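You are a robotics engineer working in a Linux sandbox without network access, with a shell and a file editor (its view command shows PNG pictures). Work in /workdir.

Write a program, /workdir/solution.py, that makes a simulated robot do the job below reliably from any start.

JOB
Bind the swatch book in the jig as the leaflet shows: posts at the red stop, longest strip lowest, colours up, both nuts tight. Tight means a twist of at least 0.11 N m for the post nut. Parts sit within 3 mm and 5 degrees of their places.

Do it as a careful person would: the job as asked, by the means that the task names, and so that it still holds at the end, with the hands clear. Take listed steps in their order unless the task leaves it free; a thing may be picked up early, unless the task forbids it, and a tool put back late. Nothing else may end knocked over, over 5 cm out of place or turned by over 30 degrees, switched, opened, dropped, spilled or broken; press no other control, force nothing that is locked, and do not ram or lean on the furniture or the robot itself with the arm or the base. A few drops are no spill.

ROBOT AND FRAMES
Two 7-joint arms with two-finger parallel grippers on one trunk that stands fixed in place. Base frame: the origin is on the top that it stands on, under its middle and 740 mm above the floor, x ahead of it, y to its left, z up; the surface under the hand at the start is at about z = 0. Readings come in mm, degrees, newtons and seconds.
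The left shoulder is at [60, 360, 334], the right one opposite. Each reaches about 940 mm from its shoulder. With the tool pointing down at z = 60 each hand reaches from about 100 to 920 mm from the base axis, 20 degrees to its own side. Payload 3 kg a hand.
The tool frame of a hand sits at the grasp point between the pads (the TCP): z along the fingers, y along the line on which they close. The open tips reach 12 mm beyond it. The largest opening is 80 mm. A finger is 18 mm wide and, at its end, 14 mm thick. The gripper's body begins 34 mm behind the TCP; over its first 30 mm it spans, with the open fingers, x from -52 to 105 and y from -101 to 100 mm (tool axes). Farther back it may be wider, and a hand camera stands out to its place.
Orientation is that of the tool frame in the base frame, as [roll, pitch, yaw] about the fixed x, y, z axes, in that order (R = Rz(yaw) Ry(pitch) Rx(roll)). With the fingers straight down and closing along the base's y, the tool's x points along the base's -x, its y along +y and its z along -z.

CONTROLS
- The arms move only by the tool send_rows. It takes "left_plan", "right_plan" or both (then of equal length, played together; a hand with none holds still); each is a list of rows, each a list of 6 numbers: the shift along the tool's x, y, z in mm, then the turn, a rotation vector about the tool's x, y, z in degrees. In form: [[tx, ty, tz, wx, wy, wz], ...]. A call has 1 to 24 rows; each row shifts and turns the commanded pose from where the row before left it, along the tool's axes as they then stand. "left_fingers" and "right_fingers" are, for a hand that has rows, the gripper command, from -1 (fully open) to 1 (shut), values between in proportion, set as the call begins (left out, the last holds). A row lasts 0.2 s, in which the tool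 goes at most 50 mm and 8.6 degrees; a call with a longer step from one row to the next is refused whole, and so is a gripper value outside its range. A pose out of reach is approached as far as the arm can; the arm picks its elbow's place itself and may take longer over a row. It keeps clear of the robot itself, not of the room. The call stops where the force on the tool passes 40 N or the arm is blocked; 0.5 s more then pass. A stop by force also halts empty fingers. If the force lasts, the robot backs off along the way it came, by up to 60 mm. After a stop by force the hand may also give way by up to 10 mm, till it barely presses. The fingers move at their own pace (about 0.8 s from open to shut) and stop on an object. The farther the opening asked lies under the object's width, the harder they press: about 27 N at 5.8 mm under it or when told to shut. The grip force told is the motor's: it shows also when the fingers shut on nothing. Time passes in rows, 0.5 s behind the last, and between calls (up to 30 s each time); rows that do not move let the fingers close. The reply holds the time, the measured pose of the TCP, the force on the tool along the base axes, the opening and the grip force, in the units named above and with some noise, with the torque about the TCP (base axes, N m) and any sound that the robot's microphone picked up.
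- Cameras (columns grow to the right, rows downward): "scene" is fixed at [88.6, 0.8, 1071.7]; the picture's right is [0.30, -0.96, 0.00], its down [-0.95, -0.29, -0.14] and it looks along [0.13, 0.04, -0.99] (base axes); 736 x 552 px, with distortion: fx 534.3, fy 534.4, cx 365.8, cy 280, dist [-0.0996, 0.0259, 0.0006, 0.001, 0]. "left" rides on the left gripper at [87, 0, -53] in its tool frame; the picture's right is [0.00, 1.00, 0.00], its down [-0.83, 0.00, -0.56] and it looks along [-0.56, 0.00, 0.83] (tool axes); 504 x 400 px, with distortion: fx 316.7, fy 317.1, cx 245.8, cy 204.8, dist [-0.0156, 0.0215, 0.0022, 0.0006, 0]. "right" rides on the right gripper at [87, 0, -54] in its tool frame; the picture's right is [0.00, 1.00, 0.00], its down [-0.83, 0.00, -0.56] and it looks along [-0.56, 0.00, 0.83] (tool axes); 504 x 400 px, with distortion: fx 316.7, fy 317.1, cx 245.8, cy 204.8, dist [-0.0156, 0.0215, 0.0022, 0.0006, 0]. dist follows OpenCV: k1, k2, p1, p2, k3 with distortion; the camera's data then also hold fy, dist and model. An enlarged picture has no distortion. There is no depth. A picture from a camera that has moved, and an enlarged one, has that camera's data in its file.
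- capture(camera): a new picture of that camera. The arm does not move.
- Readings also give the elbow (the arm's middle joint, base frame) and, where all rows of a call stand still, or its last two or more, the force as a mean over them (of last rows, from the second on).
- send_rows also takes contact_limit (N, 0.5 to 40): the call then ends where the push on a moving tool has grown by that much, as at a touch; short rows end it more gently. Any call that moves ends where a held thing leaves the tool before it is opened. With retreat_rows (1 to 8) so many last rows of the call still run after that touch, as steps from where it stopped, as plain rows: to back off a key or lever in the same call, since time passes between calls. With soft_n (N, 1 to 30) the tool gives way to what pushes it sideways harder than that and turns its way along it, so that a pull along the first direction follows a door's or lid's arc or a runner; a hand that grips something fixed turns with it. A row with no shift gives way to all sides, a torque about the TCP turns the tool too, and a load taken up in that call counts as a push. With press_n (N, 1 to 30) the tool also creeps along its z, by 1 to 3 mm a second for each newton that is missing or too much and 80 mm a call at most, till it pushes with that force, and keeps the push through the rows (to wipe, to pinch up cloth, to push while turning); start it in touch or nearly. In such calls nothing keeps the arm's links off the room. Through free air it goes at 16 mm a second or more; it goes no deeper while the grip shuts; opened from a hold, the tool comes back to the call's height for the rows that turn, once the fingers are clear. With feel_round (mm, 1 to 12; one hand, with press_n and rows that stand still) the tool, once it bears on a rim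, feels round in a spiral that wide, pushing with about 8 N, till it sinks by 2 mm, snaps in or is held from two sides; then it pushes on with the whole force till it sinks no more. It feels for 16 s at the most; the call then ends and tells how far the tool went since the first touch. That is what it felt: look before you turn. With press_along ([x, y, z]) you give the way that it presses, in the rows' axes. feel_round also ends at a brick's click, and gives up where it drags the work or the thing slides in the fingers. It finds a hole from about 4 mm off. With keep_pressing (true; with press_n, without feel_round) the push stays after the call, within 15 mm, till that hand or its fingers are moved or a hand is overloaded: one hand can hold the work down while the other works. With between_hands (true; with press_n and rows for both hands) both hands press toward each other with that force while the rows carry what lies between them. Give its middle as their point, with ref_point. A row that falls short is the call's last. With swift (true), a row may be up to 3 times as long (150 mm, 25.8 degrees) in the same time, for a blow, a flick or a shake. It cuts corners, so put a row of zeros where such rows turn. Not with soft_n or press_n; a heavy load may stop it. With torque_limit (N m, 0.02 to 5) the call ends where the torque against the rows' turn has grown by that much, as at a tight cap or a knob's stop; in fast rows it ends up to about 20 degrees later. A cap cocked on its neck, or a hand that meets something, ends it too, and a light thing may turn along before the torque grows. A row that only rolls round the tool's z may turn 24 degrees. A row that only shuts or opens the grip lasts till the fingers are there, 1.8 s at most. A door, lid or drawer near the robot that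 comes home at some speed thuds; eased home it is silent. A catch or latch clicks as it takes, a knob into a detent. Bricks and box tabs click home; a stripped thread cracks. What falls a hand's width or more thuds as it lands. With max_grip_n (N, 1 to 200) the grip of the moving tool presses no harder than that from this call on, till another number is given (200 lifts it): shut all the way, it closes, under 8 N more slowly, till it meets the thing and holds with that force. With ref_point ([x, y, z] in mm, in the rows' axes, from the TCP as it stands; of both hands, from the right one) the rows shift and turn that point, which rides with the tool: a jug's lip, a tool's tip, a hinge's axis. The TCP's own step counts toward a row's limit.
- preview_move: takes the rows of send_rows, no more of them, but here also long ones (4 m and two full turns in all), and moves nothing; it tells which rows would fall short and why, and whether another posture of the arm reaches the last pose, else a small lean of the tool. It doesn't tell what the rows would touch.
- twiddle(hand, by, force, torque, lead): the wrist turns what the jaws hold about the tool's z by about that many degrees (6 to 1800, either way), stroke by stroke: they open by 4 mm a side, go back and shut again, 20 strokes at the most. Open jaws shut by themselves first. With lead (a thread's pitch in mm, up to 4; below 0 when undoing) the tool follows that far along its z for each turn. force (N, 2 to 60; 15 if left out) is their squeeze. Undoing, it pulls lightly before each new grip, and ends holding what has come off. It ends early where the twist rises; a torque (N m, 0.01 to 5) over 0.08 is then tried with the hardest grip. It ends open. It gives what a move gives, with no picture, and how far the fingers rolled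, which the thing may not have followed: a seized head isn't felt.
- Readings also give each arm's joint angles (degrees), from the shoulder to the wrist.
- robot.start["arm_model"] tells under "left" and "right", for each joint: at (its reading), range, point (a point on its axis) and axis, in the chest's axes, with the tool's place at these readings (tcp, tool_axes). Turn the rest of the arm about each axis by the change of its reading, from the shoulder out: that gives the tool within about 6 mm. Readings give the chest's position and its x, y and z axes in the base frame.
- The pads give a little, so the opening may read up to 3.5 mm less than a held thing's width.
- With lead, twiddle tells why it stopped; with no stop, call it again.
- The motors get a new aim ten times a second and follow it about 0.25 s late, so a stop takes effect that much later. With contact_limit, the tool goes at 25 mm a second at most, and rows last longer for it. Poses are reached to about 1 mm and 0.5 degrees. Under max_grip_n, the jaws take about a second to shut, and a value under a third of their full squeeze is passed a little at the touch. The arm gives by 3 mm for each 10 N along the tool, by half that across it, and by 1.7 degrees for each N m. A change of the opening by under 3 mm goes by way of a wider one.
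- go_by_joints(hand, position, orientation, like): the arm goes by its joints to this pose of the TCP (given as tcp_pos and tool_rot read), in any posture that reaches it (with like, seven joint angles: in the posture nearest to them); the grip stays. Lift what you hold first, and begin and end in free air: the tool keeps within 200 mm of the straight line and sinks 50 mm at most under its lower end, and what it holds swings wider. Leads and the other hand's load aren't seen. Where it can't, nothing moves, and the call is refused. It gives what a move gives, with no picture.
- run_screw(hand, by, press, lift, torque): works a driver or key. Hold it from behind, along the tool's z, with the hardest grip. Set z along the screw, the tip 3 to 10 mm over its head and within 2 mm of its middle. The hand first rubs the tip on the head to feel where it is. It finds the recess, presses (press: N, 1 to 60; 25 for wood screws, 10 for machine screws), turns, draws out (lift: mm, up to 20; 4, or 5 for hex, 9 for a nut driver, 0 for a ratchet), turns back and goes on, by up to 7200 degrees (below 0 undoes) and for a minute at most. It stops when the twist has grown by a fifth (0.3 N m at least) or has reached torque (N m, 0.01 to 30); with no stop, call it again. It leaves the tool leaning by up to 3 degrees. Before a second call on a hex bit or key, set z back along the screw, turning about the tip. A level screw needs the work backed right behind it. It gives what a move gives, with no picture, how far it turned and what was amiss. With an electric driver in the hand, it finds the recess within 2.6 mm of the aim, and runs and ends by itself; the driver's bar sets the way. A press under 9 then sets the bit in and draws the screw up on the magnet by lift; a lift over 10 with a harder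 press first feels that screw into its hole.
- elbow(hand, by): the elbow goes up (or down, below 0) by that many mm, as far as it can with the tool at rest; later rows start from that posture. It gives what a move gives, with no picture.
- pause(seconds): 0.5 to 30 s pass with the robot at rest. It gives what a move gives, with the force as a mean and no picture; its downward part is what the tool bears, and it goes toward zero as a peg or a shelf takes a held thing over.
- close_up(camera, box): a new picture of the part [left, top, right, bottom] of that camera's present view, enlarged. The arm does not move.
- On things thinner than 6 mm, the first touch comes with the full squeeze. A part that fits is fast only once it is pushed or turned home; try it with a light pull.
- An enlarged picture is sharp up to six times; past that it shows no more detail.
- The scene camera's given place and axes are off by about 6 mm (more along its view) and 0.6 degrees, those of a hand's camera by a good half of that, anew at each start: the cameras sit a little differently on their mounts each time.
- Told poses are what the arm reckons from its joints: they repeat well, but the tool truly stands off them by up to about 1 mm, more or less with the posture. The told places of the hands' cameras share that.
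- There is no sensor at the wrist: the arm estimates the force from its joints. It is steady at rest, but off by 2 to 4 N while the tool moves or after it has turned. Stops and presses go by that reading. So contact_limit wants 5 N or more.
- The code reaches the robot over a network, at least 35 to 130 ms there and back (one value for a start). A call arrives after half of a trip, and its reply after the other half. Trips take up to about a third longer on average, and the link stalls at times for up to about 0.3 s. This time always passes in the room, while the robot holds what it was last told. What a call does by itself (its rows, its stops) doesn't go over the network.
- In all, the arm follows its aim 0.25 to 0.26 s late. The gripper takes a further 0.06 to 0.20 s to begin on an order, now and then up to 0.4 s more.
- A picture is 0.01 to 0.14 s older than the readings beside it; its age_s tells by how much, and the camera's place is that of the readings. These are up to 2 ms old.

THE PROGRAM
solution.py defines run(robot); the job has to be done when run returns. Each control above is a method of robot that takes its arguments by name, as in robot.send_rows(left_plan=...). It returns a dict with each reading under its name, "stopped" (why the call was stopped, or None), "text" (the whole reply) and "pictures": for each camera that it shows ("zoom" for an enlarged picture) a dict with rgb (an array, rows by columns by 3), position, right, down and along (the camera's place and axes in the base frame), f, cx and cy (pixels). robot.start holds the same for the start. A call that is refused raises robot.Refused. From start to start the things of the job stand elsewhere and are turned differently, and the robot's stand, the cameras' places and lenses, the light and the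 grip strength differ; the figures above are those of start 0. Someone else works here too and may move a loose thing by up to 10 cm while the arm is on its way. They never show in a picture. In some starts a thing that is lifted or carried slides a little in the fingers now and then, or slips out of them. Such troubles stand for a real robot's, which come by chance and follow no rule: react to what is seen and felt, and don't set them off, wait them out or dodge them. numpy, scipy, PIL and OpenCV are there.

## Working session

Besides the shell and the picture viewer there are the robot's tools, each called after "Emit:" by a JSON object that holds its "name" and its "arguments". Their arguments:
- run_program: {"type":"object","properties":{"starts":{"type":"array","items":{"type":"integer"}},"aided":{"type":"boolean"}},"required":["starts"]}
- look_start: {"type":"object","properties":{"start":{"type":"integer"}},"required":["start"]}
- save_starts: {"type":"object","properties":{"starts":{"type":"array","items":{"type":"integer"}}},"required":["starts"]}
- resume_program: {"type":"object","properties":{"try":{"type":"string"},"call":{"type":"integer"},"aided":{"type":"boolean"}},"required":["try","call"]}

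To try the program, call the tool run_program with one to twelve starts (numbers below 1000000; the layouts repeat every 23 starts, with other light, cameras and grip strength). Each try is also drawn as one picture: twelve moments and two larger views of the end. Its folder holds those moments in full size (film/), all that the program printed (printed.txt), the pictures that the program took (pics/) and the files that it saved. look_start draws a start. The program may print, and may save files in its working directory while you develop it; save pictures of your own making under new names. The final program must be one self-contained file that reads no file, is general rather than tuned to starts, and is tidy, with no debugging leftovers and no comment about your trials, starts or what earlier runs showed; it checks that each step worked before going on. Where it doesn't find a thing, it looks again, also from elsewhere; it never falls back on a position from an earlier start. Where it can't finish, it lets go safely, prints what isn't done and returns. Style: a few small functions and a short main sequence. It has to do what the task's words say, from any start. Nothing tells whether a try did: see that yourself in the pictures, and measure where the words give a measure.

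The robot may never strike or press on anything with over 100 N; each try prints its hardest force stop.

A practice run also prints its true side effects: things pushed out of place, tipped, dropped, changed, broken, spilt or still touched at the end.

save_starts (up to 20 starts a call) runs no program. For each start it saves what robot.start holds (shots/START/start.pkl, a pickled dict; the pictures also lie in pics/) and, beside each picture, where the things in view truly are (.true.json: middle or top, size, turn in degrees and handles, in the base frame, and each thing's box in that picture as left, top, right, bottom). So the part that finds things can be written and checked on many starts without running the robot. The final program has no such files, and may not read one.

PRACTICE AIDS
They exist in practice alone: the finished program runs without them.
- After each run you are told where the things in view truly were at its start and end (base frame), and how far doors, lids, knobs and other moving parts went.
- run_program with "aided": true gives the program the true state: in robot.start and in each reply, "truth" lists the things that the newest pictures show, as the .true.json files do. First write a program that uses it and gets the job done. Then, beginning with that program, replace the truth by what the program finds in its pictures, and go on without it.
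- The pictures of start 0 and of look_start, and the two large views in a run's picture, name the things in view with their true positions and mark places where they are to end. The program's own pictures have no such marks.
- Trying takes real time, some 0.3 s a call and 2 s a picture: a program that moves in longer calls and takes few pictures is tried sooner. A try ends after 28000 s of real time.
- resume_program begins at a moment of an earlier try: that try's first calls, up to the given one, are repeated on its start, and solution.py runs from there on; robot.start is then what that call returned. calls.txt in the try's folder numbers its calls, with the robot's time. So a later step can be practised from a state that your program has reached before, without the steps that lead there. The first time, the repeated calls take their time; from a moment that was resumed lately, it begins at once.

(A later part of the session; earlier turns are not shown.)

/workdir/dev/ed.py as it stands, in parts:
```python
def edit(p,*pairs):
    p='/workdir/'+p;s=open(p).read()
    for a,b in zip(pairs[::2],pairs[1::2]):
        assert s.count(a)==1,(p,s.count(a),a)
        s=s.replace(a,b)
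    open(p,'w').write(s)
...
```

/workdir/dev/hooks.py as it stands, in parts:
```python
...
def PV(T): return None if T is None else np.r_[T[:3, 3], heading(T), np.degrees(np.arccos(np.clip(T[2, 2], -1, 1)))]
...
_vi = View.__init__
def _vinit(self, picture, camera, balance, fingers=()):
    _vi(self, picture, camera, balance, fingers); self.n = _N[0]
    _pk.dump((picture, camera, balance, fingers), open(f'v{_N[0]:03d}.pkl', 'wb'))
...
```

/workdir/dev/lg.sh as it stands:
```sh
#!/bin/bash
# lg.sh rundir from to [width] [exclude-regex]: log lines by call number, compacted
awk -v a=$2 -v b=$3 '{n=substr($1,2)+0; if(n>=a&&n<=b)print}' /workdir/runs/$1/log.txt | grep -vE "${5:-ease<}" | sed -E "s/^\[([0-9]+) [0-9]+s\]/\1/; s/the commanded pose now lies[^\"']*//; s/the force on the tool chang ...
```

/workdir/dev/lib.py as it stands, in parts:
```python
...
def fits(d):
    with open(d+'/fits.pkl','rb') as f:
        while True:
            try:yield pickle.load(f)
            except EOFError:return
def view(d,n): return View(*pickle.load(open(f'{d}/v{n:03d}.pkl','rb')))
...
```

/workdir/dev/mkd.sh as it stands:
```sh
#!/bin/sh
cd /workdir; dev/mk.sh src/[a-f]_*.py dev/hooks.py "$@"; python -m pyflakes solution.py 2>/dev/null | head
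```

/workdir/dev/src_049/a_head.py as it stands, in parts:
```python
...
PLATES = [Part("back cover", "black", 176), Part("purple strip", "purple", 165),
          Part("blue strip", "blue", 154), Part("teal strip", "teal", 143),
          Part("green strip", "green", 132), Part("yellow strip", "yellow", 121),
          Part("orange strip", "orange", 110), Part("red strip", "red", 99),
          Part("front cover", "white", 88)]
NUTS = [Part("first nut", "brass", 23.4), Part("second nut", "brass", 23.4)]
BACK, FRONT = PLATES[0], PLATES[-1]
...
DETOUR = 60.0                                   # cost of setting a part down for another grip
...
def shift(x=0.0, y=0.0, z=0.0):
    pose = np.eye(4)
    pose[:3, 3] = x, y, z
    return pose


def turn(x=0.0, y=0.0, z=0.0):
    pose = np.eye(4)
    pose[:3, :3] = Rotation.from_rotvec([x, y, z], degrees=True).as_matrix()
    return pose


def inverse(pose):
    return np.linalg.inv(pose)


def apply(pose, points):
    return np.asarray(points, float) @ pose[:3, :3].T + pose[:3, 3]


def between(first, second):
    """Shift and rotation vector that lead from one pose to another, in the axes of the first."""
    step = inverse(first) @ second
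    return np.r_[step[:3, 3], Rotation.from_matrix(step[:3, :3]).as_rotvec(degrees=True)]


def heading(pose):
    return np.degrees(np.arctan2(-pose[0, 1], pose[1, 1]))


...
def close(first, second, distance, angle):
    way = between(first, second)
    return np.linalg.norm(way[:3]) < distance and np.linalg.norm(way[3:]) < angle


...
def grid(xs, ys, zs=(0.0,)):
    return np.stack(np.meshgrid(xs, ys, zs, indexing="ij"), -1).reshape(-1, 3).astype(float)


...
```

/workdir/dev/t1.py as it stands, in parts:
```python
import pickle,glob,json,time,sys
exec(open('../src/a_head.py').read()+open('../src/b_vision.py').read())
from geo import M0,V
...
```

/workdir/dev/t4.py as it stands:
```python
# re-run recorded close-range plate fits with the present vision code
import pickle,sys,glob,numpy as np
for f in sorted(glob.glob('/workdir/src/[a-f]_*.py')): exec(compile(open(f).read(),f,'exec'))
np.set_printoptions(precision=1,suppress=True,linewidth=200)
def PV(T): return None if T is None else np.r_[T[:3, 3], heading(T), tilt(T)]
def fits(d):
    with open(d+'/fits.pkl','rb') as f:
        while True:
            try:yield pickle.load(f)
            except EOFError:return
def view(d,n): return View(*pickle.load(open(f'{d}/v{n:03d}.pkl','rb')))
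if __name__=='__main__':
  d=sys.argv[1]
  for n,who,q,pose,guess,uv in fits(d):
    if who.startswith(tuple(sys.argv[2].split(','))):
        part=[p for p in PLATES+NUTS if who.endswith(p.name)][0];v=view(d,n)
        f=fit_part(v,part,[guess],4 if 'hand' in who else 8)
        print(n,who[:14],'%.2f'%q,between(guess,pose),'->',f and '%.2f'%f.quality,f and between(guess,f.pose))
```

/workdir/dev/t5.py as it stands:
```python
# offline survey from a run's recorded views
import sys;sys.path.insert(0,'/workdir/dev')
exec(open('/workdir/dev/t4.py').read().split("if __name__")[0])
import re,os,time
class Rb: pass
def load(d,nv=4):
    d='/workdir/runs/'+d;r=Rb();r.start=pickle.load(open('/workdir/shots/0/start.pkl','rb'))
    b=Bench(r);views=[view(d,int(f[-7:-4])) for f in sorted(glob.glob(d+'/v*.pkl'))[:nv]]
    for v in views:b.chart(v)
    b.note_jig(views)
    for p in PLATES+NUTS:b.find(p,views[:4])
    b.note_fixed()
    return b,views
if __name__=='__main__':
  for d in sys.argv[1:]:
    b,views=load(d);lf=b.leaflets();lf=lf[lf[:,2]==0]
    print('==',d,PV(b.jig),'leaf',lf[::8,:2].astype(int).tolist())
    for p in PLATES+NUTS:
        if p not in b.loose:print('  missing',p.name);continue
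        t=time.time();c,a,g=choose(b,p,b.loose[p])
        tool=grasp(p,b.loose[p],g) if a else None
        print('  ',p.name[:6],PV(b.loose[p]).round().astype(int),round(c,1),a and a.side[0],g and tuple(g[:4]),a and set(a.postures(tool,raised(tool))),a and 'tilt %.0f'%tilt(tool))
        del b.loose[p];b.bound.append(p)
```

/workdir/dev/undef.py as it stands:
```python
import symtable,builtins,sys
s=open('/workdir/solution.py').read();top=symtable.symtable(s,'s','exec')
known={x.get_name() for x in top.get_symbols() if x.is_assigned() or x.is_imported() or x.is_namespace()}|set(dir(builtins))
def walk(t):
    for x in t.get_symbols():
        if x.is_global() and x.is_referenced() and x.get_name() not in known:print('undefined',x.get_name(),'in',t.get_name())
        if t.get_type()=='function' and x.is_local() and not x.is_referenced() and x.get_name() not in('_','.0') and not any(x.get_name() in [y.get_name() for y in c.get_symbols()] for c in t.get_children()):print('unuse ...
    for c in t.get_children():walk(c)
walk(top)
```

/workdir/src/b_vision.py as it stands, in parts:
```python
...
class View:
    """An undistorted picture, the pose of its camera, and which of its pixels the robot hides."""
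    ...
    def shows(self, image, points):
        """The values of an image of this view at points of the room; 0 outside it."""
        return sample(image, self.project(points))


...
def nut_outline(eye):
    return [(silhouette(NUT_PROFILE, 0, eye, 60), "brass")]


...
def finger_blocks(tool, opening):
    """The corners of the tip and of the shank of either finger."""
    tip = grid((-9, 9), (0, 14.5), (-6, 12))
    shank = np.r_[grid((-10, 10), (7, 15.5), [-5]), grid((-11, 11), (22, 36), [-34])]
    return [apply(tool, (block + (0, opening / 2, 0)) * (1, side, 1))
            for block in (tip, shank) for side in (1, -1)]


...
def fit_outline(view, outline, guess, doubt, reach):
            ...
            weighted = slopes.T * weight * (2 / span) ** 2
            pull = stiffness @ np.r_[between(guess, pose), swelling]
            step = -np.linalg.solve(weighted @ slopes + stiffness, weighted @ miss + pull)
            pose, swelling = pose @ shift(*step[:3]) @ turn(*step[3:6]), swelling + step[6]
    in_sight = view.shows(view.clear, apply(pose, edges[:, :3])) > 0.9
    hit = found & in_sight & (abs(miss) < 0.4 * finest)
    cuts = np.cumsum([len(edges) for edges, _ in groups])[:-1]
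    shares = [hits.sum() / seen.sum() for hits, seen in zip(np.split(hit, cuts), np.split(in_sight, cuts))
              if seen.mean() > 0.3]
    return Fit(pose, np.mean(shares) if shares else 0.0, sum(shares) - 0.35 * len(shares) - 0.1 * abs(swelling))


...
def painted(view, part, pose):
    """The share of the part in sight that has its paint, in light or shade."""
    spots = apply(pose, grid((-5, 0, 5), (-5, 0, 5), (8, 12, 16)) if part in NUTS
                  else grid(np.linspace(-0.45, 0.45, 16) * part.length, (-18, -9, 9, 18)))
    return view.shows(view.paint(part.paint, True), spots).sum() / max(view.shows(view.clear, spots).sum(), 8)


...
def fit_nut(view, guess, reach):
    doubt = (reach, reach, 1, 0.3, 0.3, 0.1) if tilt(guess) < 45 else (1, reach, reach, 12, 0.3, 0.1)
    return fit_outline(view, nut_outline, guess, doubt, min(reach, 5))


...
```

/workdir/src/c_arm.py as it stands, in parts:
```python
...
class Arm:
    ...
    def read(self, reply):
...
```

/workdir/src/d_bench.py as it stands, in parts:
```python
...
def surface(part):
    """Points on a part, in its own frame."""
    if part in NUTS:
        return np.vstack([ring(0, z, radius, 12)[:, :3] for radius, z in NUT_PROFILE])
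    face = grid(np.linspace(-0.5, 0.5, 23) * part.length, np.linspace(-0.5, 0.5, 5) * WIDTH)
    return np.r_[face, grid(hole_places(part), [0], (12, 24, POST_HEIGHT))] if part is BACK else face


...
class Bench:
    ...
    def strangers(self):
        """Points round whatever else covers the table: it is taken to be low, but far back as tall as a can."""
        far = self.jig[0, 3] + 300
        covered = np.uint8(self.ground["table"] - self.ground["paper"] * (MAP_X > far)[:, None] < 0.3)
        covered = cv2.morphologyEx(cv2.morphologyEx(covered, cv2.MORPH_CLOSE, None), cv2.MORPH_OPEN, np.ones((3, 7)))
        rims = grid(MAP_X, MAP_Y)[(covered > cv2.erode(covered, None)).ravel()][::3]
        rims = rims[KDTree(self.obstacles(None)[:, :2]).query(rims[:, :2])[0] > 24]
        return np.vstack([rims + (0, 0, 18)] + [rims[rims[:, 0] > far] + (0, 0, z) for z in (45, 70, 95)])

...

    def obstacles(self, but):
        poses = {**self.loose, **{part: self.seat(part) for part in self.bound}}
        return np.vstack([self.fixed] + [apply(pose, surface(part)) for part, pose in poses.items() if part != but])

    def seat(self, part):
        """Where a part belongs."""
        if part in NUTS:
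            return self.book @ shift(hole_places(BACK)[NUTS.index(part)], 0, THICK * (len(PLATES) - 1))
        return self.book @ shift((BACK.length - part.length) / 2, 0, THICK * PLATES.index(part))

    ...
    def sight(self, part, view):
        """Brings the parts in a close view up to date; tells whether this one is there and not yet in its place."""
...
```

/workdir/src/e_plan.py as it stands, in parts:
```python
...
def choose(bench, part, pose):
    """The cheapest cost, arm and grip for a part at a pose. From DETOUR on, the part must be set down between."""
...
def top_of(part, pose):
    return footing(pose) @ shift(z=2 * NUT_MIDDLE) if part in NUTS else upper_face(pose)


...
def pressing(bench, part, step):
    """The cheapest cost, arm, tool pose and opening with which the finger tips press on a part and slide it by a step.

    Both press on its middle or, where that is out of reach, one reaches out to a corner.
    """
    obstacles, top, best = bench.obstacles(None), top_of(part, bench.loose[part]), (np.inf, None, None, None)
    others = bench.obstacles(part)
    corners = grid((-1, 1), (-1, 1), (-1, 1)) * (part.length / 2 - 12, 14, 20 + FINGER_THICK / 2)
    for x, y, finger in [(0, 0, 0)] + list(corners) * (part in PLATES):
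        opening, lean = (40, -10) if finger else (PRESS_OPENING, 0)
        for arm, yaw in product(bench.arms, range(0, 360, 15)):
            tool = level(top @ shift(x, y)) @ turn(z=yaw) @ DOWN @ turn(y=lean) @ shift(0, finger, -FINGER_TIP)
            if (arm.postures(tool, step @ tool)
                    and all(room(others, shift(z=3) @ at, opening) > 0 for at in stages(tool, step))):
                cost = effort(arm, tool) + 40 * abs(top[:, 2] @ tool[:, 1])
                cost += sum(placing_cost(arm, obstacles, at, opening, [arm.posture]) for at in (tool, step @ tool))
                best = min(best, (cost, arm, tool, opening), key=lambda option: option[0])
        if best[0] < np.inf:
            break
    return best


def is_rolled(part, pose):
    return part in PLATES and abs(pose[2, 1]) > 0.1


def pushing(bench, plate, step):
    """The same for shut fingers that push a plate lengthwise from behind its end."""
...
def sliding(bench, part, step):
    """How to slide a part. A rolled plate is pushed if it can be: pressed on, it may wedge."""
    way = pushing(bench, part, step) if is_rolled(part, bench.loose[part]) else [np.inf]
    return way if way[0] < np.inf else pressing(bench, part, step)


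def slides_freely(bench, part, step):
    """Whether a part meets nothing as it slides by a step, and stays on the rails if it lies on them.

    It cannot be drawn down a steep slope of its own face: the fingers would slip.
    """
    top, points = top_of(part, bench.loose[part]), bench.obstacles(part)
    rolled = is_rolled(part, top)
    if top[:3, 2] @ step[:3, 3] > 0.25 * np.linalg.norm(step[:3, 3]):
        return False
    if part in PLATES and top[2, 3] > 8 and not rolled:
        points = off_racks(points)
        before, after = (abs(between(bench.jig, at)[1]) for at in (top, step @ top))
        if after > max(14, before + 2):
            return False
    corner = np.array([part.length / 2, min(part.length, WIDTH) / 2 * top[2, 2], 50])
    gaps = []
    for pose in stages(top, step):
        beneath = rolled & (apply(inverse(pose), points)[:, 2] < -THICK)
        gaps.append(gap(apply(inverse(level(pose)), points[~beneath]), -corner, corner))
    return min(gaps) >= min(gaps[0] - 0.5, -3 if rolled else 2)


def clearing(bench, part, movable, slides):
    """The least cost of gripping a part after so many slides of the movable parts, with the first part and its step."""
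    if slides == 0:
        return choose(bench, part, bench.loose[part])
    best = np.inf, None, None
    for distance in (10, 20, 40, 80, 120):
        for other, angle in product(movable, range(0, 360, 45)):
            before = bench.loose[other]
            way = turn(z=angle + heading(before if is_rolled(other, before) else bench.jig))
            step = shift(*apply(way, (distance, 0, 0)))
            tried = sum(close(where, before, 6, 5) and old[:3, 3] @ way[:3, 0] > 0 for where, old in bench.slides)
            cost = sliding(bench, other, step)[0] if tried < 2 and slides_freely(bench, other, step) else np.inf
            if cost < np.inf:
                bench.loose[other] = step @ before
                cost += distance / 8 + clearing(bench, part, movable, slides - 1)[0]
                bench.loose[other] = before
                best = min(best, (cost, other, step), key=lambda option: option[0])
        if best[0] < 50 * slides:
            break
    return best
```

```bash
cd /workdir; dev/lg.sh 052_start58 12 100 210 "ease<|find_part|FIT fit_part|swing<" | tail -n +1 | head -130
```

```text
12 glide<travel l [324.9 299.5 138.8] [179.8 -27.1 -179.9] w 79.9 q [-39 -15 53 160 19 58 -5] 
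13 FIT find_jig view 13 [270.32 299.74 0.01 90.14 0. ] q 0.59 moved [-0.26 -0.32 0.01 0. -0. 0.14]
13 FIT find_jig view 13 [248.12 302.42 -0.05 75.66 0. ] q 0.14 moved [0.08 -0.62 -0.05 -0. 0. 0.66]
13 FIT find_jig view 13 [273.43 348.5 0.09 81.52 0. ] q 0.14 moved [-1.33 -1.15 0.09 -0. -0. 0.52]
13 >> choose purple strip -> (inf None None)
14 glide<travel l [239.5 671.9 299.9] [-179.9 0.1 -120.2] w 79.9 q [-77 -33 16 154 10 58 -9] 
15 glide<travel r [298.5 10.6 156.2] [-180.0 0.2 160.7] w 79.9 q [41 0 16 149 0 31 77] 
16 glide<travel r [326.0 313.9 92.2] [179.8 0.2 178.7] w 79.9 q [56 49 16 82 -16 50 78] 
17 FIT sight purple strip view 17 [326.76 314.01 8.25 90.58 16.1 ] q 0.49 moved [0.42 -2.4 -1.87 0.7 -1.55 1.7 ]
17 FIT sight purple strip view 17 [325.49 314.64 8.55 89.52 14.51] q 0.86 moved [1.03 -1.08 -1.92 -0.85 -0.91 0.68]
17 >> choose purple strip -> (inf None None)
17 >> clearing purple strip -> (1164.0 purple strip [-0.67 -80. 0. -0. 0. ])
17 >> clearing purple strip -> (1144.9 purple strip [-0.33 -40. 0. -0. 0. ])
17 >> choose purple strip -> (inf None None)
18 glide<travel r [374.3 -449.2 247.7] [179.7 -0.1 135.3] w 79.9 q [2 -35 -20 164 -15 50 40] 
19 glide<travel r [241.2 -671.1 301.6] [-179.8 0.2 120.0] w 79.9 q [-19 -40 -39 153 -27 63 23] 
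20 glide<change_posture l [286.2 629.3 135.2] [179.9 0.0 -116.7] w 79.9 q [-76 -10 28 165 11 24 5] 
23 glide<travel l [325.6 417.1 36.4] [-179.7 -0.5 -90.2] w 0.0 q [-35 22 35 153 126 -15 -39] 
24 slide<make_room l [325.5 417.2 18.3] [179.9 -0.1 -90.8] w 0.0 q [-23 23 24 153 122 -11 -33] {cl6} 
25 slide<make_room l [326.5 413.3 19.1] [-180.0 0.8 -90.9] w 0.0 q [-18 23 22 153 122 -10 -31] {cl20} ["stopped in row 8 (left hand): LIMIT; "] STOP
26 lift<slide l [326.1 413.9 89.1] [179.7 0.3 -90.9] w 0.0 q [-57 18 56 151 140 -24 -56] 
26 >> slide purple strip -> None
26 >> make_room purple strip -> True
26 >> choose purple strip -> (inf None None)
27 glide<change_posture l [221.1 551.0 125.5] [-179.8 -0.1 -118.4] w 0.0 q [-127 18 88 155 143 -30 -124] 
30 glide<travel l [238.7 672.1 299.8] [-179.8 0.1 -119.8] w 0.0 q [-54 -32 -6 155 -3 57 3] 
31 glide<travel r [300.3 11.4 154.5] [-179.7 -0.1 161.4] w 79.9 q [39 1 18 148 -1 31 76] 
32 glide<travel r [327.0 314.2 89.0] [-179.7 0.1 179.3] w 79.9 q [57 50 15 81 -15 51 77] 
33 FIT sight purple strip view 33 [326.95 313.24 8.16 90.9 16.35] q 0.49 moved [-1.5 -0.75 -1.13 1.78 -0.95 1.3 ]
33 FIT sight purple strip view 33 [327.03 313.99 8.2 89.84 16.43] q 0.46 moved [-0.75 -0.81 -1.08 1.91 -0.24 0.29]
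33 >> choose purple strip -> (inf None None)
33 >> clearing purple strip -> (1158.7 purple strip [-0.46 -80. 0. -0. 0. ])
33 >> clearing purple strip -> (1149.5 purple strip [-0.46 -80. 0. -0. 0. ])
33 >> choose purple strip -> (inf None None)
34 glide<travel r [375.5 -450.7 242.2] [179.9 -0.2 135.4] w 79.9 q [1 -34 -19 164 -14 49 39] 
35 lift<glide r [375.7 -450.5 242.3] [179.9 -0.2 135.4] w 79.9 q [1 -34 -19 164 -14 49 39] 
37 glide<travel r [238.9 -671.8 300.4] [-179.9 -0.1 119.9] w 79.9 q [-39 -34 -21 154 -13 59 11] 
38 glide<change_posture l [286.1 629.3 134.6] [179.9 -0.2 -117.1] w 0.0 q [-49 -9 -1 165 0 24 13] 
41 glide<travel l [325.1 415.9 36.3] [179.5 -0.3 -90.1] w 0.0 q [-36 23 36 152 127 -16 -40] 
42 slide<make_room l [325.3 417.2 18.1] [-179.5 0.1 -90.7] w 0.0 q [-18 22 20 154 121 -9 -32] {cl6} 
43 slide<make_room l [325.9 413.4 18.6] [-179.4 0.3 -90.8] w 0.0 q [-17 22 20 154 121 -9 -31] {cl20} ["stopped in row 8 (left hand): LIMIT; "] STOP
44 lift<slide l [325.6 413.9 89.9] [-179.5 0.3 -90.7] w 0.0 q [-59 17 58 152 140 -23 -55] 
44 >> slide purple strip -> None
44 >> make_room purple strip -> True
44 >> choose purple strip -> (inf None None)
45 glide<change_posture l [221.9 550.9 125.3] [-179.8 -0.2 -118.6] w 0.0 q [-127 19 89 156 140 -30 -120] 
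48 glide<travel l [239.4 672.4 300.0] [-179.6 -0.1 -119.9] w 0.0 q [-54 -32 -6 154 -3 57 3] 
49 glide<travel r [299.3 11.0 154.2] [179.9 -0.1 161.2] w 79.9 q [12 1 45 149 -1 31 77] 
50 glide<travel r [325.9 314.6 89.8] [180.0 0.1 179.6] w 79.9 q [45 54 31 81 -31 54 85] 
51 FIT sight purple strip view 51 [326.88 313.64 8.35 90.68 16. ] q 0.49 moved [-0.58 -0.97 -1.14 1.49 -0.51 0.96]
51 FIT sight purple strip view 51 [325.8 314.14 8.62 89.75 14.63] q 0.60 moved [-0.08 0.14 -1.15 0.14 0.05 0.07]
51 >> choose purple strip -> (inf None None)
51 >> clearing purple strip -> (1190.0 purple strip [0.09 20. 0. -0. 0. ])
51 >> clearing purple strip -> (1163.8 purple strip [0.09 20. 0. -0. 0. ])
51 >> choose purple strip -> (inf None None)
52 glide<travel r [332.4 211.7 33.2] [179.8 -0.2 -90.1] w 0.0 q [24 54 44 103 -51 46 5] 
53 slide<make_room r [332.3 211.8 15.1] [-179.8 0.2 -90.1] w 0.0 q [25 55 42 102 -53 44 6] {cl6} 
54 slide<make_room r [333.0 236.0 15.1] [-179.8 0.2 -90.2] w 0.0 q [28 58 42 97 -51 46 5] {cl20} 
55 lift<slide r [332.7 236.5 89.6] [-179.8 0.2 -90.1] w 0.0 q [24 51 48 100 -47 51 3] 
55 >> slide purple strip -> None
55 >> make_room purple strip -> True
55 >> choose purple strip -> (1183.9 left0 (26.5 0 0 3 50.0 8.2))
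56 glide<travel r [327.4 334.0 89.8] [180.0 0.2 -0.5] w 79.9 q [34 69 55 72 -56 67 -87] 
57 FIT sight purple strip view 57 [325.25 327.67 8.85 89.59 14.74] q 0.99 moved [-6.68 0.94 -1.1 0.11 0.92 -0.15]
57 FIT sight purple strip view 57 [325.08 334.24 8.49 89.58 15.21] q 0.37 moved [-0.12 1.05 -1.54 0.58 0.87 -0.16]
57 >> choose purple strip -> (inf None None)
57 >> clearing purple strip -> (1149.0 purple strip [0.14 20. 0. -0. 0. ])
57 >> clearing purple strip -> (1151.2 purple strip [0.07 10. 0. -0. 0. ])
57 >> choose purple strip -> (inf None None)
58 glide<travel r [323.5 225.7 38.1] [180.0 0.2 -0.5] w 0.0 q [19 61 54 100 -61 53 -80] 
59 slide<make_room r [323.7 224.6 20.7] [179.7 -0.2 -0.6] w 0.0 q [20 63 53 99 -63 53 -79] {cl6} ["stopped in row 10 (right hand): LIMIT; "] STOP
60 slide<make_room r [323.6 239.0 20.8] [179.7 -0.2 -0.5] w 0.0 q [22 64 52 96 -63 54 -80] {cl20} 
61 lift<slide r [323.8 238.2 90.2] [179.9 -0.3 -0.5] w 0.0 q [18 58 57 99 -58 58 -81] 
61 >> slide purple strip -> None
61 >> make_room purple strip -> True
61 >> choose purple strip -> (inf None None)
62 glide<travel r [324.0 337.3 89.5] [180.0 -0.2 0.0] w 79.9 q [36 69 54 71 -56 67 -88] 
63 FIT sight purple strip view 63 [324.88 334.45 8.86 89.23 14.65] q 0.99 moved [-3.62 -0.09 -1.24 -0.09 -0.27 -0.35]
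63 FIT sight purple strip view 63 [324.89 334.48 8.86 89.25 14.66] q 0.99 moved [-3.58 -0.09 -1.23 -0.08 -0.22 -0.33]
63 >> choose purple strip -> (inf None None)
63 >> clearing purple strip -> (1142.8 purple strip [-1.08 -79.99 0. -0. 0. ])
63 >> clearing purple strip -> (1147.0 purple strip [-1.08 -79.99 0. -0. 0. ])
63 >> choose purple strip -> (inf None None)
64 glide<travel r [325.1 335.4 40.9] [-179.8 0.2 -1.0] w 16.2 q [37 72 52 70 -57 63 -87] 
65 slide<make_room r [325.5 334.6 23.6] [-179.9 0.2 -1.0] w 16.2 q [37 74 51 69 -57 62 -87] {cl6} ["stopped in row 12 (right hand): LIMIT; "] STOP
66 slide<make_room r [324.6 273.4 23.5] [180.0 0.0 -0.7] w 15.8 q [28 66 50 88 -59 55 -82] {'press_n': 7} 
67 slide<make_room r [324.5 252.9 23.0] [-179.7 0.0 -0.6] w 16.9 q [25 64 50 93 -60 53 -81] {'press_n': 7} 
68 lift<slide r [323.6 250.7 85.3] [179.7 0.0 -0.6] w 16.2 q [22 58 54 96 -55 57 -83] 
68 >> slide purple strip -> None
68 >> make_room purple strip -> True
68 >> choose purple strip -> (1135.9 right0 (154.5 0 -20 3 50.0 37.5))
69 glide<travel r [324.7 256.6 90.4] [-179.9 0.0 -0.9] w 79.9 q [22 58 54 95 -54 57 -83] 
70 FIT sight purple strip view 70 [321.34 259.23 6.21 -90.29 15.3 ] q 0.39 moved [2.47 1.64 -4.09 -1.8 0.91 -179.52]
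70 FIT sight purple strip view 70 [323.52 256.86 9.01 -90.56 13.6 ] q 0.40 moved [0.11 0.21 -0.84 -0.67 -1.68 -179.8 ]
70 >> choose purple strip -> (1195.1 right0 (154.5 0 0 3 50.0 27.6))
70 >> clearing purple strip -> (39.0 purple strip [14.27 -14.01 0. -0. 0. ])
71 glide<travel r [323.7 331.7 40.1] [-179.8 0.2 15.4] w 15.8 q [36 72 52 71 -57 63 -102] 
72 slide<make_room r [325.6 331.1 24.5] [179.9 -0.1 15.4] w 15.8 q [37 73 51 70 -58 62 -103] {cl6} ["stopped in row 11 (right hand): LIMIT; "] STOP
73 slide<make_room r [340.5 316.1 20.3] [-179.6 -0.1 15.5] w 16.6 q [34 72 50 74 -58 60 -103] {'press_n': 7} 
74 lift<slide r [342.2 314.3 85.9] [179.8 -0.1 15.5] w 15.8 q [32 66 53 76 -54 64 -104] 
74 >> slide purple strip -> None
74 >> make_room purple strip -> True
74 >> choose purple strip -> (101.0 right0 (146.5 0 0 3 50.0 26.8))
75 glide<travel r [339.8 255.0 89.3] [170.2 -1.9 -89.1] w 79.9 q [28 55 45 89 -34 58 -9] 
76 FIT sight purple strip view 76 [339.54 316.29 15.8 95.25 16.5 ] q 0.18 moved [-2.56 -1.73 6.04 6.49 -0.46 4.71]
76 FIT sight purple strip view 76 [339.22 317.2 10.33 -88.66 9.02] q 0.15 moved [-1.48 -2.36 0.63 -1. -1.94 -179.24]
76 >> choose purple strip -> (inf None None)
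77 glide<travel r [324.0 331.6 90.4] [-180.0 0.1 -0.4] w 79.9 q [36 66 52 74 -52 65 -88] 
78 FIT sight purple strip view 78 [325.05 330.69 8.48 89.59 13.01] q 0.97 moved [-0.77 -0.81 -0.53 -0.72 0.92 -0.03]
78 FIT sight purple strip view 78 [324.86 330.63 8.88 89.57 12.35] q 0.76 moved [-0.83 -0.54 -0.18 -1.39 0.86 -0.05]
78 >> choose purple strip -> (inf None None)
78 >> clearing purple strip -> (inf None None)
78 >> clearing purple strip -> (1187.9 purple strip [0.07 10. 0. -0. 0. ])
78 >> choose purple strip -> (inf None None)
79 glide<travel r [323.6 227.8 37.0] [-180.0 0.1 -0.4] w 0.0 q [22 59 50 100 -58 51 -82] 
80 slide<make_room r [324.2 228.0 19.3] [-179.9 0.1 -0.5] w 0.0 q [22 61 49 99 -59 50 -81] {cl6} 
81 slide<make_room r [324.2 241.4 19.2] [-179.9 -0.2 -0.4] w 0.0 q [24 62 49 96 -59 51 -81] {cl20} 
82 lift<slide r [323.8 241.7 89.7] [-179.7 -0.2 -0.5] w 0.0 q [21 56 54 99 -54 55 -83] 
82 >> slide purple strip -> None
82 >> make_room purple strip -> True
82 >> choose purple strip -> (inf None None)
83 glide<travel r [325.4 340.2 89.6] [180.0 0.1 -0.5] w 79.6 q [38 67 50 70 -51 65 -89] 
84 FIT sight purple strip view 84 [324.94 337.22 9.82 88.93 13.73] q 0.99 moved [-2.87 0.14 0.31 0.68 0.52 -0.63]
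84 FIT sight purple strip view 84 [324.94 337.24 9.82 88.94 13.72] q 1.00 moved [-2.86 0.14 0.31 0.67 0.54 -0.62]
84 >> choose purple strip -> (1094.1 left0 (98.5 0 20 7 50.0 27.9))
84 >> clearing purple strip -> (1074.1 purple strip [0.19 10. 0. -0. 0. ])
84 >> clearing purple strip -> (107.2 purple strip [-0.74 -39.99 0. -0. 0. ])
84 >> choose purple strip -> (1094.1 left0 (98.5 0 20 7 50.0 27.9))
85 glide<travel r [325.1 336.9 41.3] [-180.0 0.1 -1.0] w 15.8 q [38 71 49 69 -54 62 -88] 
86 slide<make_room r [325.7 337.5 23.4] [-179.9 0.1 -1.0] w 15.8 q [39 73 48 68 -54 61 -88] {cl6} ["stopped in row 12 (right hand): LIMIT; "] STOP
```

```bash
cd /workdir && for d in runs/022_* runs/033_* runs/035_* runs/044_* runs/049_*; do grep -H "held thing left" $d/log.txt | sed -E 's/runs.//; s/.log.txt//; s/ F .*stopped in/ /; s/\(left.*|\(right.*//; s/ +/ /g' | cut -c1-170; done
```

```text
022_start14:[244 420s] swing<change_posture<travel<look_at_book l [301.8, 61.2, 132.6] [173.2, -6.8, 29.5] F [-1.1, -1.2, 2.5] w 0.0 q [57, -5, -8, 163, -24, 15, -80] ['h
022_start15:[92 185s] glide<travel<set_down l [215.1, 154.6, 121.3] [177.8, -0.1, 156.5] row 6 
022_start16:[104 204s] swing<change_posture<travel<set_down l [302.0, 663.3, 134.4] [-172.4, 8.2, -119.1] F [0.5, 0.3, -1.5] w 0.0 q [-62, -4, 14, 163, 30, 14, -16] ['sto
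022_start17:[97 189s] glide<change_posture<travel l [268.5, 722.0, 108.7] [179.6, 0.0, 156.2] row 8 
033_start40:[74 170s] glide<travel<look_at_book l [316.5, 323.0, 107.6] [180.0, -0.2, -152.8] row 13 
033_start40:[289 433s] swing<change_posture<travel<look_at_book l [311.0, 70.4, 125.7] [-173.2, 6.9, 141.1] F [0.9, 1.3, -3.3] w 0.0 q [32, -3, 20, 163, 28, 13, -14] ['st
035_start20:[363 576s] swing<change_posture<travel<look_at_book l [312.8, 70.5, 135.3] [-173.2, 7.0, 141.2] F [-0.2, 0.4, -2.2] w 0.0 q [36, -5, 15, 163, 26, 15, -12] ['s
035_start21:[210 353s] glide<change_posture<travel l [285.9, 90.5, 134.1] [179.9, -0.2, 103.6] row 9 
035_start21:[298 480s] swing<change_posture<travel<look_at_book l [286.0, 628.3, 134.8] [179.9, -0.2, 127.2] F [4.1, 1.3, 0.3] w 0.0 q [-50, -9, 0, 165, 0, 24, -102] ['he
035_start21:[322 517s] glide<travel<look_at_book l [303.7, 453.6, 99.7] [179.3, -0.4, 100.8] row 8 
035_start22:[302 476s] swing<change_posture<travel<look_at_book l [321.4, 612.3, 94.1] [164.9, -3.5, 128.7] F [-3.0, 0.6, 0.1] w 0.0 q [-5, 10, -53, 160, -81, -9, -26] ['
044_start31:[200 344s] pick<fetch l [269.6, 174.7, 50.4] [-179.9, -0.2, 0.2] row 4 
049_start52:[193 335s] pick<fetch l [190.3, 531.3, 43.3] [-179.6, -6.7, -1.2] row 3 
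049_start58:[103 207s] glide<travel<look_at_book l [325.5, 311.6, 84.8] [-179.9, 0.4, 90.1] row 13 
```

```bash
cd /workdir && cat > dev/t36.py <<'E'
exec(open('/workdir/dev/t5.py').read().split("if __name__=='__main__':\n  for")[0])
b,_=load('049_start58',5)
b.loose.pop(BACK);b.bound.append(BACK)
p=PLATES[1];d='/workdir/runs/049_start58'
del b.loose[p];b.sight(p,view(d,105));print(PV(b.loose[p]))
P0=b.loose[p]
for red in (1,0):
  if not red: del b.loose[PLATES[7]]
  for dy in(-200,-170,-120,-80,40,80,120,170,200):
    b.loose[p]=P0
    st=shift(*apply(turn(z=heading(b.loose[p])),(dy,0,0)));w=pushing(b,p,st);f=slides_freely(b,p,st)
    b.loose[p]=st@P0;c=choose(b,p,b.loose[p]);c2=clearing(b,p,[p],1)
    print(dy,f,round(w[0],1),w[1] and w[1].side,round(c[0]) if c[1] else None,c2[0],PV(c2[2]))
E
python dev/t36.py
```

```text
[325.4 313.7   9.3  89.2  14.4]
-200 False 7.9 left None 70.85612153036696 [28.7 27.9  0.  -0.   0. ]
-170 False 6.5 left 1170 70.26506275232273 [20.  -0.3  0.  -0.   0. ]
-120 True 6.5 left 1164 1166.5357384626889 [ 0.1 10.   0.  -0.   0. ]
-80 True 6.5 left 1183 1169.8684268261409 [ 0.1 10.   0.  -0.   0. ]
40 False 5.0 left 1149 1201.1134319967482 [ -1.1 -80.    0.   -0.    0. ]
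80 False 5.1 left 1136 85.78083027106518 [80.  -1.1  0.  -0.   0. ]
120 False 5.1 left 1152 85.71695986542332 [80.  -1.1  0.  -0.   0. ]
170 False 5.1 left 1178 85.65273844729802 [80.  -1.1  0.  -0.   0. ]
200 False 5.1 left None 82.09049285913973 [20.  -0.3  0.  -0.   0. ]
-200 False 5.1 left None 70.85612153036696 [28.7 27.9  0.  -0.   0. ]
-170 False 5.1 left 1170 70.26506275232273 [20.  -0.3  0.  -0.   0. ]
-120 True 5.1 left 1164 1166.5357384626889 [ 0.1 10.   0.  -0.   0. ]
-80 True 4.2 left 1183 1168.8873753191356 [  1.7 120.    0.   -0.    0. ]
40 True 5.0 left 1149 93.0065821214872 [ 0.1 10.   0.  -0.   0. ]
80 True 5.1 left 97 89.46334215724791 [ 0.1 10.   0.  -0.   0. ]
120 False 5.1 left 114 92.29663225776011 [ 13.9 -14.3   0.   -0.    0. ]
170 False 5.1 left 106 79.72202504541016 [20.  -0.3  0.  -0.   0. ]
200 False 5.1 left None 82.09049285913973 [20.  -0.3  0.  -0.   0. ]
```

```bash
cd /workdir && python - <<'E'
import sys;sys.path.insert(0,'dev')
from ed import edit
edit('src/d_bench.py','''    def obstacles(self, but):
        poses = {**self.loose, **{part: self.seat(part) for part in self.bound}}
        return np.vstack([self.fixed] + [apply(pose, surface(part)) for part, pose in poses.items() if part != but])
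''','''    def obstacles(self, *but):
        poses = {**self.loose, **{part: self.seat(part) for part in self.bound}}
        return np.vstack([self.fixed] + [apply(pose, surface(part)) for part, pose in poses.items() if part not in but])
''','self.obstacles(None)','self.obstacles()')
edit('src/e_plan.py','bench.obstacles(None)','bench.obstacles()',
'''def slides_freely(bench, part, step):
    """Whether a part meets nothing as it slides by a step, and stays on the rails if it lies on them.
''','''def slides_freely(bench, part, step, *yielding):
    """Whether a part meets only yielding ones as it slides by a step, and stays on the rails if it lies on them.
''','''    top, points = top_of(part, bench.loose[part]), bench.obstacles(part)
''','''    top, points = top_of(part, bench.loose[part]), bench.obstacles(part, *yielding)
''','''def clearing(bench, part, movable, slides):''','''def sliding_cost(bench, part, step):
    """What a slide costs; inf if it has failed twice. At a pinch a rolled plate shoves other plates ahead of it."""
    pose = bench.loose[part]
    if sum(close(where, pose, 6, 5) and old[:3, 3] @ step[:3, 3] > 0 for where, old in bench.slides) > 1:
        return np.inf
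    if slides_freely(bench, part, step):
        return sliding(bench, part, step)[0]
    if is_rolled(part, pose) and slides_freely(bench, part, step, *PLATES[len(bench.bound):]):
        return pushing(bench, part, step)[0] + DETOUR
    return np.inf


def clearing(bench, part, movable, slides):''',
'''            tried = sum(close(where, before, 6, 5) and old[:3, 3] @ way[:3, 0] > 0 for where, old in bench.slides)
            cost = sliding(bench, other, step)[0] if tried < 2 and slides_freely(bench, other, step) else np.inf
''','''            cost = sliding_cost(bench, other, step)
''')
E
tail -12 runs/049_start28/log.txt | cut -c1-220; tail -8 runs/049_start30/log.txt | cut -c1-220; python dev/ov.py runs/049_start28 1 1.2 999; cp /tmp/a.png /tmp/b.png;  python dev/ov.py runs/049_start30 1 1.2 999; python -c "
import cv2,numpy as np
cv2.imwrite('/tmp/a.png',np.hstack([cv2.imread('/tmp/b.png'),cv2.imread('/tmp/a.png')]))"
```

```text
[329 503s]   FIT fit_part view 329 [ 467.06 -311.81    0.07    0.      0.01] q 0.82 moved [1.78 1.67 0.15 0.   0.01 0.  ]
[329 503s] >> choose first nut -> (2.5 left0 (11.7 0 0 -2 23.4 0))
[330 505s]    pick<fetch l [467.2, -312.2, 41.6] [179.7, -0.1, -180.0] F [-3.5, -4.8, -0.9] w 35.6 q [51, 70, 15, 50, -16, 61, 64]   
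[331 505s]   FIT fit_part view 331 [ 466.69 -312.38    0.68   -0.      0.01] q 0.73 moved [-0.37 -0.57  0.62  0.01  0.   -0.  ]
[332 506s]    ease<pick l [466.8, -311.7, 41.3] [-179.9, 0.1, 180.0] F [-3.1, -3.7, -1.8] w 35.6 q [51, 70, 15, 52, -16, 60, 64]   
[333 507s]    ease<pick l [467.1, -312.6, 39.0] [-179.8, 0.1, 180.0] F [-3.2, -3.8, -1.4] w 35.6 q [51, 70, 15, 51, -16, 60, 64]   
[334 507s]    ease<pick l [466.2, -312.1, 36.8] [179.8, 0.0, -180.0] F [-3.4, -2.8, -0.9] w 35.6 q [52, 71, 15, 50, -16, 61, 64]   
[335 508s]    ease<pick l [466.6, -312.8, 34.4] [-179.8, 0.1, 180.0] F [-3.3, -3.2, -0.8] w 35.6 q [51, 71, 15, 50, -16, 60, 64]   
[336 511s]    pick<fetch l [466.7, -312.3, 13.8] [179.7, -0.1, 180.0] F [-0.2, -0.5, 1.2] w 35.6 q [52, 74, 14, 47, -16, 60, 64] {'contact_limit': 8}  
[337 512s]    fingers<pick l [466.8, -312.3, 14.0] [179.7, 0.0, -179.9] F [-0.3, -0.4, 1.4] w 22.6 q [52, 74, 14, 47, -16, 60, 64]   
[338 513s]    pick<fetch l [466.6, -312.4, 43.9] [179.7, -0.1, -179.9] F [0.7, -1.3, -0.6] w 22.6 q [52, 70, 14, 50, -16, 61, 64]   
[339 513s] cpu 49.007056091
[325 544s]    ease<thread l [270.4, 329.6, 64.7] [-179.9, 0.2, -89.6] F [-0.5, 0.6, 0.2] w 49.5 q [-15, 11, 34, 160, 149, -12, -41]   
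[326 544s]    ease<thread l [269.6, 329.0, 62.7] [-179.9, 0.2, -89.6] F [0.8, -0.5, 0.6] w 49.5 q [-13, 11, 33, 160, 148, -12, -39]   
[327 546s]    thread<deliver l [269.1, 330.1, 54.7] [179.7, -0.1, -89.6] F [0.7, 0.9, 0.2] w 49.5 q [-10, 13, 29, 160, 146, -11, -37] {'contact_limit': 8}  
[328 546s]   FIT in_hand red strip view 328 [268.98 338.77  49.59  90.36   0.57] q 0.58 moved [-0.11  0.   -0.21  0.15  0.28  0.07]
[328 546s]   FIT in_hand red strip view 328 [268.98 338.77  49.6   90.36   0.57] q 0.58 moved [-0.11  0.   -0.21  0.16  0.28  0.07]
[328 546s]   FIT in_hand red strip view 328 [268.98 338.78  49.58  90.36   0.58] q 0.58 moved [-0.1   0.   -0.23  0.15  0.3   0.07]
[328 546s]   FIT in_hand red strip view 328 [268.98 338.77  49.6   90.36   0.57] q 0.58 moved [-0.11  0.   -0.21  0.16  0.28  0.07]
[328 546s] cpu 67.770468299
```

View /tmp/a.png

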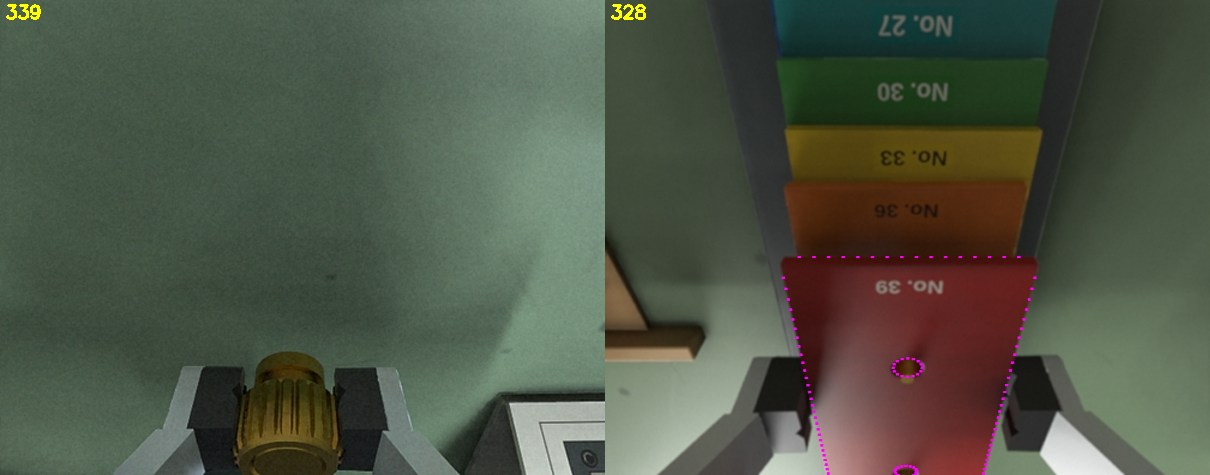

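```bash
cd /workdir && cat > dev/t37.py <<'E'
exec(open('/workdir/dev/t5.py').read().split("if __name__=='__main__':\n  for")[0])
v=view('/workdir/runs/049_start28',339)
g=shift(466.6,-312.4,30.3)
def info(v,g):
    f=fit_nut(v,g,4);e=nut_outline(apply(inverse(f.pose),v.camera[:3,3]))[0][0]
    s=v.shows(v.clear,apply(f.pose,e[:,:3]))>.9
    sp=apply(f.pose,grid((-5,0,5),(-5,0,5),(8,12,16)))
    return between(g,f.pose)[:3],round(f.quality,2),'seen %.2f'%s.mean(),'paint %.2f'%painted(v,NUTS[0],f.pose),v.shows(v.clear,sp).sum()
print(info(v,g))
for d in sorted(glob.glob('/workdir/runs/04[4-9]*')):
    if not os.path.exists(d+'/fits.pkl'):continue
    L=open(d+'/log.txt').read()
    ns=[int(n) for n in re.findall(r'\[(\d+) \d+s\] >> (?:pick|look_at_book) \S+ \w+ nut',L)]
    for n,who,q,pose,guess,uv in fits(d):
        if n in ns and who=='fit_part':print(d[-11:],n,*info(view(d,n),guess))
E
python dev/t37.py
```

```text
(array([0.1, 0.3, 0.1]), np.float64(0.68), 'seen 0.32', 'paint 1.00', np.float32(27.0))
044_start25 312 [ 0.2 -0.3 -0.1] 0.88 seen 0.57 paint 0.97 27.0
044_start25 317 [ 0.1 -0.1  0.1] 0.83 seen 0.48 paint 0.98 27.0
044_start25 390 [-0.5 -0.4  0.1] 0.85 seen 0.57 paint 1.00 27.0
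044_start25 400 [-0.7  0.1 -1.3] 0.8 seen 0.42 paint 0.96 27.0
044_start26 457 [-0.3  0.3  0.3] 0.88 seen 0.57 paint 1.00 27.0
044_start26 459 [-0.  -0.4 -0.4] 0.88 seen 0.57 paint 1.00 27.0
044_start26 534 [-0.2 -0.5  0.1] 0.83 seen 0.58 paint 1.00 27.0
044_start26 543 [ 0.3  0.  -0.4] 0.76 seen 0.42 paint 1.00 27.0
044_start27 340 [-0.8 -0.1  0.1] 0.77 seen 0.58 paint 1.00 27.0
044_start27 350 [ 0.1 -0.1 -0. ] 0.86 seen 0.48 paint 1.00 27.0
044_start27 425 [-0.1  0.9  0.3] 0.91 seen 0.55 paint 1.00 27.0
044_start27 434 [ 0.2  0.1 -0.2] 0.83 seen 0.40 paint 1.00 27.0
044_start31 351 [ 0.  -0.6  0. ] 0.83 seen 0.58 paint 1.00 27.0
044_start31 353 [-0.1  0.1 -0.1] 0.85 seen 0.57 paint 1.00 27.0
044_start31 426 [-0.1  0.1  0.2] 0.89 seen 0.58 paint 1.00 27.0
044_start31 435 [ 0.  -0.1 -0. ] 0.79 seen 0.40 paint 1.00 27.0
044_start33 335 [ 0.2 -0.3  0. ] 0.83 seen 0.58 paint 1.00 27.0
044_start33 338 [-0. -0. -0.] 0.8 seen 0.58 paint 0.98 27.0
044_start33 367 [ 0.5 -0.2 -0.1] 0.83 seen 0.58 paint 1.00 27.0
044_start33 370 [-0.1 -0.1  0. ] 0.83 seen 0.58 paint 1.00 27.0
044_start34 334 [ 0.5  0.2 -0.2] 0.86 seen 0.58 paint 1.00 27.0
044_start34 336 [ 0.  -0.  -0.1] 0.83 seen 0.58 paint 1.00 27.0
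044_start34 369 [-0.5 -0.   0.2] 0.88 seen 0.57 paint 1.00 27.0
044_start34 371 [ 0.  0. -0.] 0.86 seen 0.58 paint 1.00 27.0
044_start46 334 [-0.2 -1.3  0.5] 0.82 seen 0.57 paint 1.00 27.0
044_start46 337 [ 0.   0.1 -0.2] 0.82 seen 0.57 paint 0.96 27.0
044_start46 366 [ 1.  -0.6  0.1] 0.8 seen 0.58 paint 1.00 27.0
044_start46 369 [-0.2 -0.3  0.2] 0.74 seen 0.58 paint 0.89 27.0
044_start55 502 [-0.2  0.1 -0.2] 0.79 seen 0.57 paint 0.93 27.0
044_start55 516 [0.1 0.  0.1] 0.75 seen 0.33 paint 1.00 9.0
044_start55 605 [-0.1 -0.6  0.4] 0.82 seen 0.57 paint 1.00 27.0
044_start55 615 [-0.4 -0.2  0.1] 0.79 seen 0.57 paint 1.00 27.0
044_start55 636 [ 0.3 -0.2  0. ] 0.88 seen 0.57 paint 1.00 27.0
044_start55 638 [0.2 0.1 0.1] 0.82 seen 0.57 paint 1.00 27.0
044_start55 657 [-0.3 -0.2  0.1] 0.82 seen 0.47 paint 1.00 27.0
044_start55 659 [ 0.1  0.  -0. ] 0.77 seen 0.50 paint 0.96 27.0
044_start55 678 [-0.  -1.1  0.3] 0.91 seen 0.58 paint 1.00 27.0
044_start55 680 [ 0.3 -0.1  0.1] 0.82 seen 0.57 paint 0.96 27.0
044_start55 701 [-0.2  0.6  0.5] 0.8 seen 0.58 paint 0.93 27.0
044_start55 703 [-0.   0.3  0.1] 0.76 seen 0.57 paint 0.96 27.0
044_start55 722 [0.2 0.3 0.4] 0.86 seen 0.47 paint 1.00 27.0
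044_start55 724 [ 0.2 -0.1  0.1] 0.73 seen 0.50 paint 0.96 27.0
044_start55 743 [ 0.1 -0.5  0.3] 0.89 seen 0.58 paint 1.00 27.0
044_start55 745 [0.3 0.  0. ] 0.83 seen 0.58 paint 0.96 27.0
044_start55 766 [ 0.2 -0.5  0.2] 0.89 seen 0.47 paint 1.00 27.0
044_start55 768 [0.2 0.  0. ] 0.79 seen 0.47 paint 0.96 27.0
044_start55 789 [0.3 0.4 0.5] 0.82 seen 0.57 paint 0.93 27.0
044_start55 791 [0.  0.3 0.1] 0.79 seen 0.57 paint 0.96 27.0
044_start55 810 [1.2 0.3 0.3] 0.85 seen 0.57 paint 0.93 27.0
044_start55 812 [0.  0.3 0. ] 0.79 seen 0.57 paint 0.96 27.0
044_start55 833 [0.8 0.2 0.4] 0.82 seen 0.57 paint 0.93 27.0
044_start55 835 [-0.   0.2  0. ] 0.88 seen 0.57 paint 0.96 27.0
044_start55 854 [0.4 0.3 0.1] 0.88 seen 0.55 paint 1.00 27.0
044_start55 856 [ 0.2 -0.   0. ] 0.76 seen 0.55 paint 0.96 27.0
044_start55 875 [ 1.  -0.9  0.3] 0.88 seen 0.57 paint 1.00 27.0
044_start55 877 [ 0.4 -0.   0.1] 0.82 seen 0.57 paint 0.96 27.0
044_start55 898 [0.1 0.4 0.3] 0.85 seen 0.45 paint 0.93 27.0
044_start55 900 [-0.   0.2  0. ] 0.83 seen 0.48 paint 0.96 27.0
044_start55 919 [ 0.  -0.3  0.3] 0.81 seen 0.52 paint 1.00 27.0
044_start55 921 [ 0.2 -0.1  0. ] 0.81 seen 0.52 paint 0.96 27.0
044_start55 940 [ 0.  -0.1  0.1] 0.85 seen 0.57 paint 1.00 27.0
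044_start55 942 [0.2 0.  0. ] 0.82 seen 0.57 paint 0.96 27.0
047_start55 163 [-1.7 -1.6  0.1] 0.28 seen 0.53 paint 0.95 17.0
047_start55 163 [-2.2 -2.8  0.1] 0.27 seen 0.50 paint 1.00 15.0
048_start55 47 [-0.2 -0.1  0.1] 0.76 seen 0.35 paint 1.00 27.0
048_start55 49 [ 0.1 -0.3  0.1] 0.84 seen 0.32 paint 1.00 10.0
049_start37 336 [ 0.2 -0.9  0.6] 0.91 seen 0.55 paint 1.00 27.0
049_start37 338 [ 0.  -0.1 -0. ] 0.88 seen 0.57 paint 1.00 27.0
049_start37 413 [-0.8 -0.8  0.3] 0.88 seen 0.55 paint 1.00 27.0
049_start37 422 [ 0.   0.1 -0.1] 0.82 seen 0.37 paint 1.00 26.0
049_start47 299 [ 0.2 -0.6  0. ] 0.79 seen 0.32 paint 0.97 27.0
049_start47 302 [-0.  -0.1  0.1] 0.74 seen 0.32 paint 0.96 27.0
049_start47 331 [-0.8  0.4  0. ] 0.79 seen 0.32 paint 1.00 27.0
049_start47 334 [-0.1  0.1 -0. ] 0.58 seen 0.32 paint 0.93 27.0
049_start52 379 [-0.3 -0.5  0.3] 0.91 seen 0.55 paint 1.00 27.0
049_start52 388 [-0.1 -0.2  0.1] 0.82 seen 0.47 paint 1.00 27.0
049_start52 462 [ 1.3 -0.4  0.5] 0.88 seen 0.53 paint 1.00 27.0
049_start52 471 [-0.2 -0.1 -0.1] 0.78 seen 0.38 paint 1.00 26.0
```

```bash
cd /workdir && python - <<'E'
import sys;sys.path.insert(0,'dev')
from ed import edit
edit('src/b_vision.py','''              if seen.mean() > 0.3]''','''              if seen.mean() > 0.3 or (len(groups) == 1 and seen.sum() > 9)]''')
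edit('src/c_arm.py','''for side in (1, -1)]
        return View(''','''for side in (1, -1) if not self.loaded]
        return View(''')
edit('dev/hooks.py','balance, fingers=()):','balance, fingers):')
E
dev/xr.sh 1 dev/stop1.py && python dev/undef.py | grep undefined; awk 'length>120' src/*.py
```

```text
undefined _CALLER in _note
```

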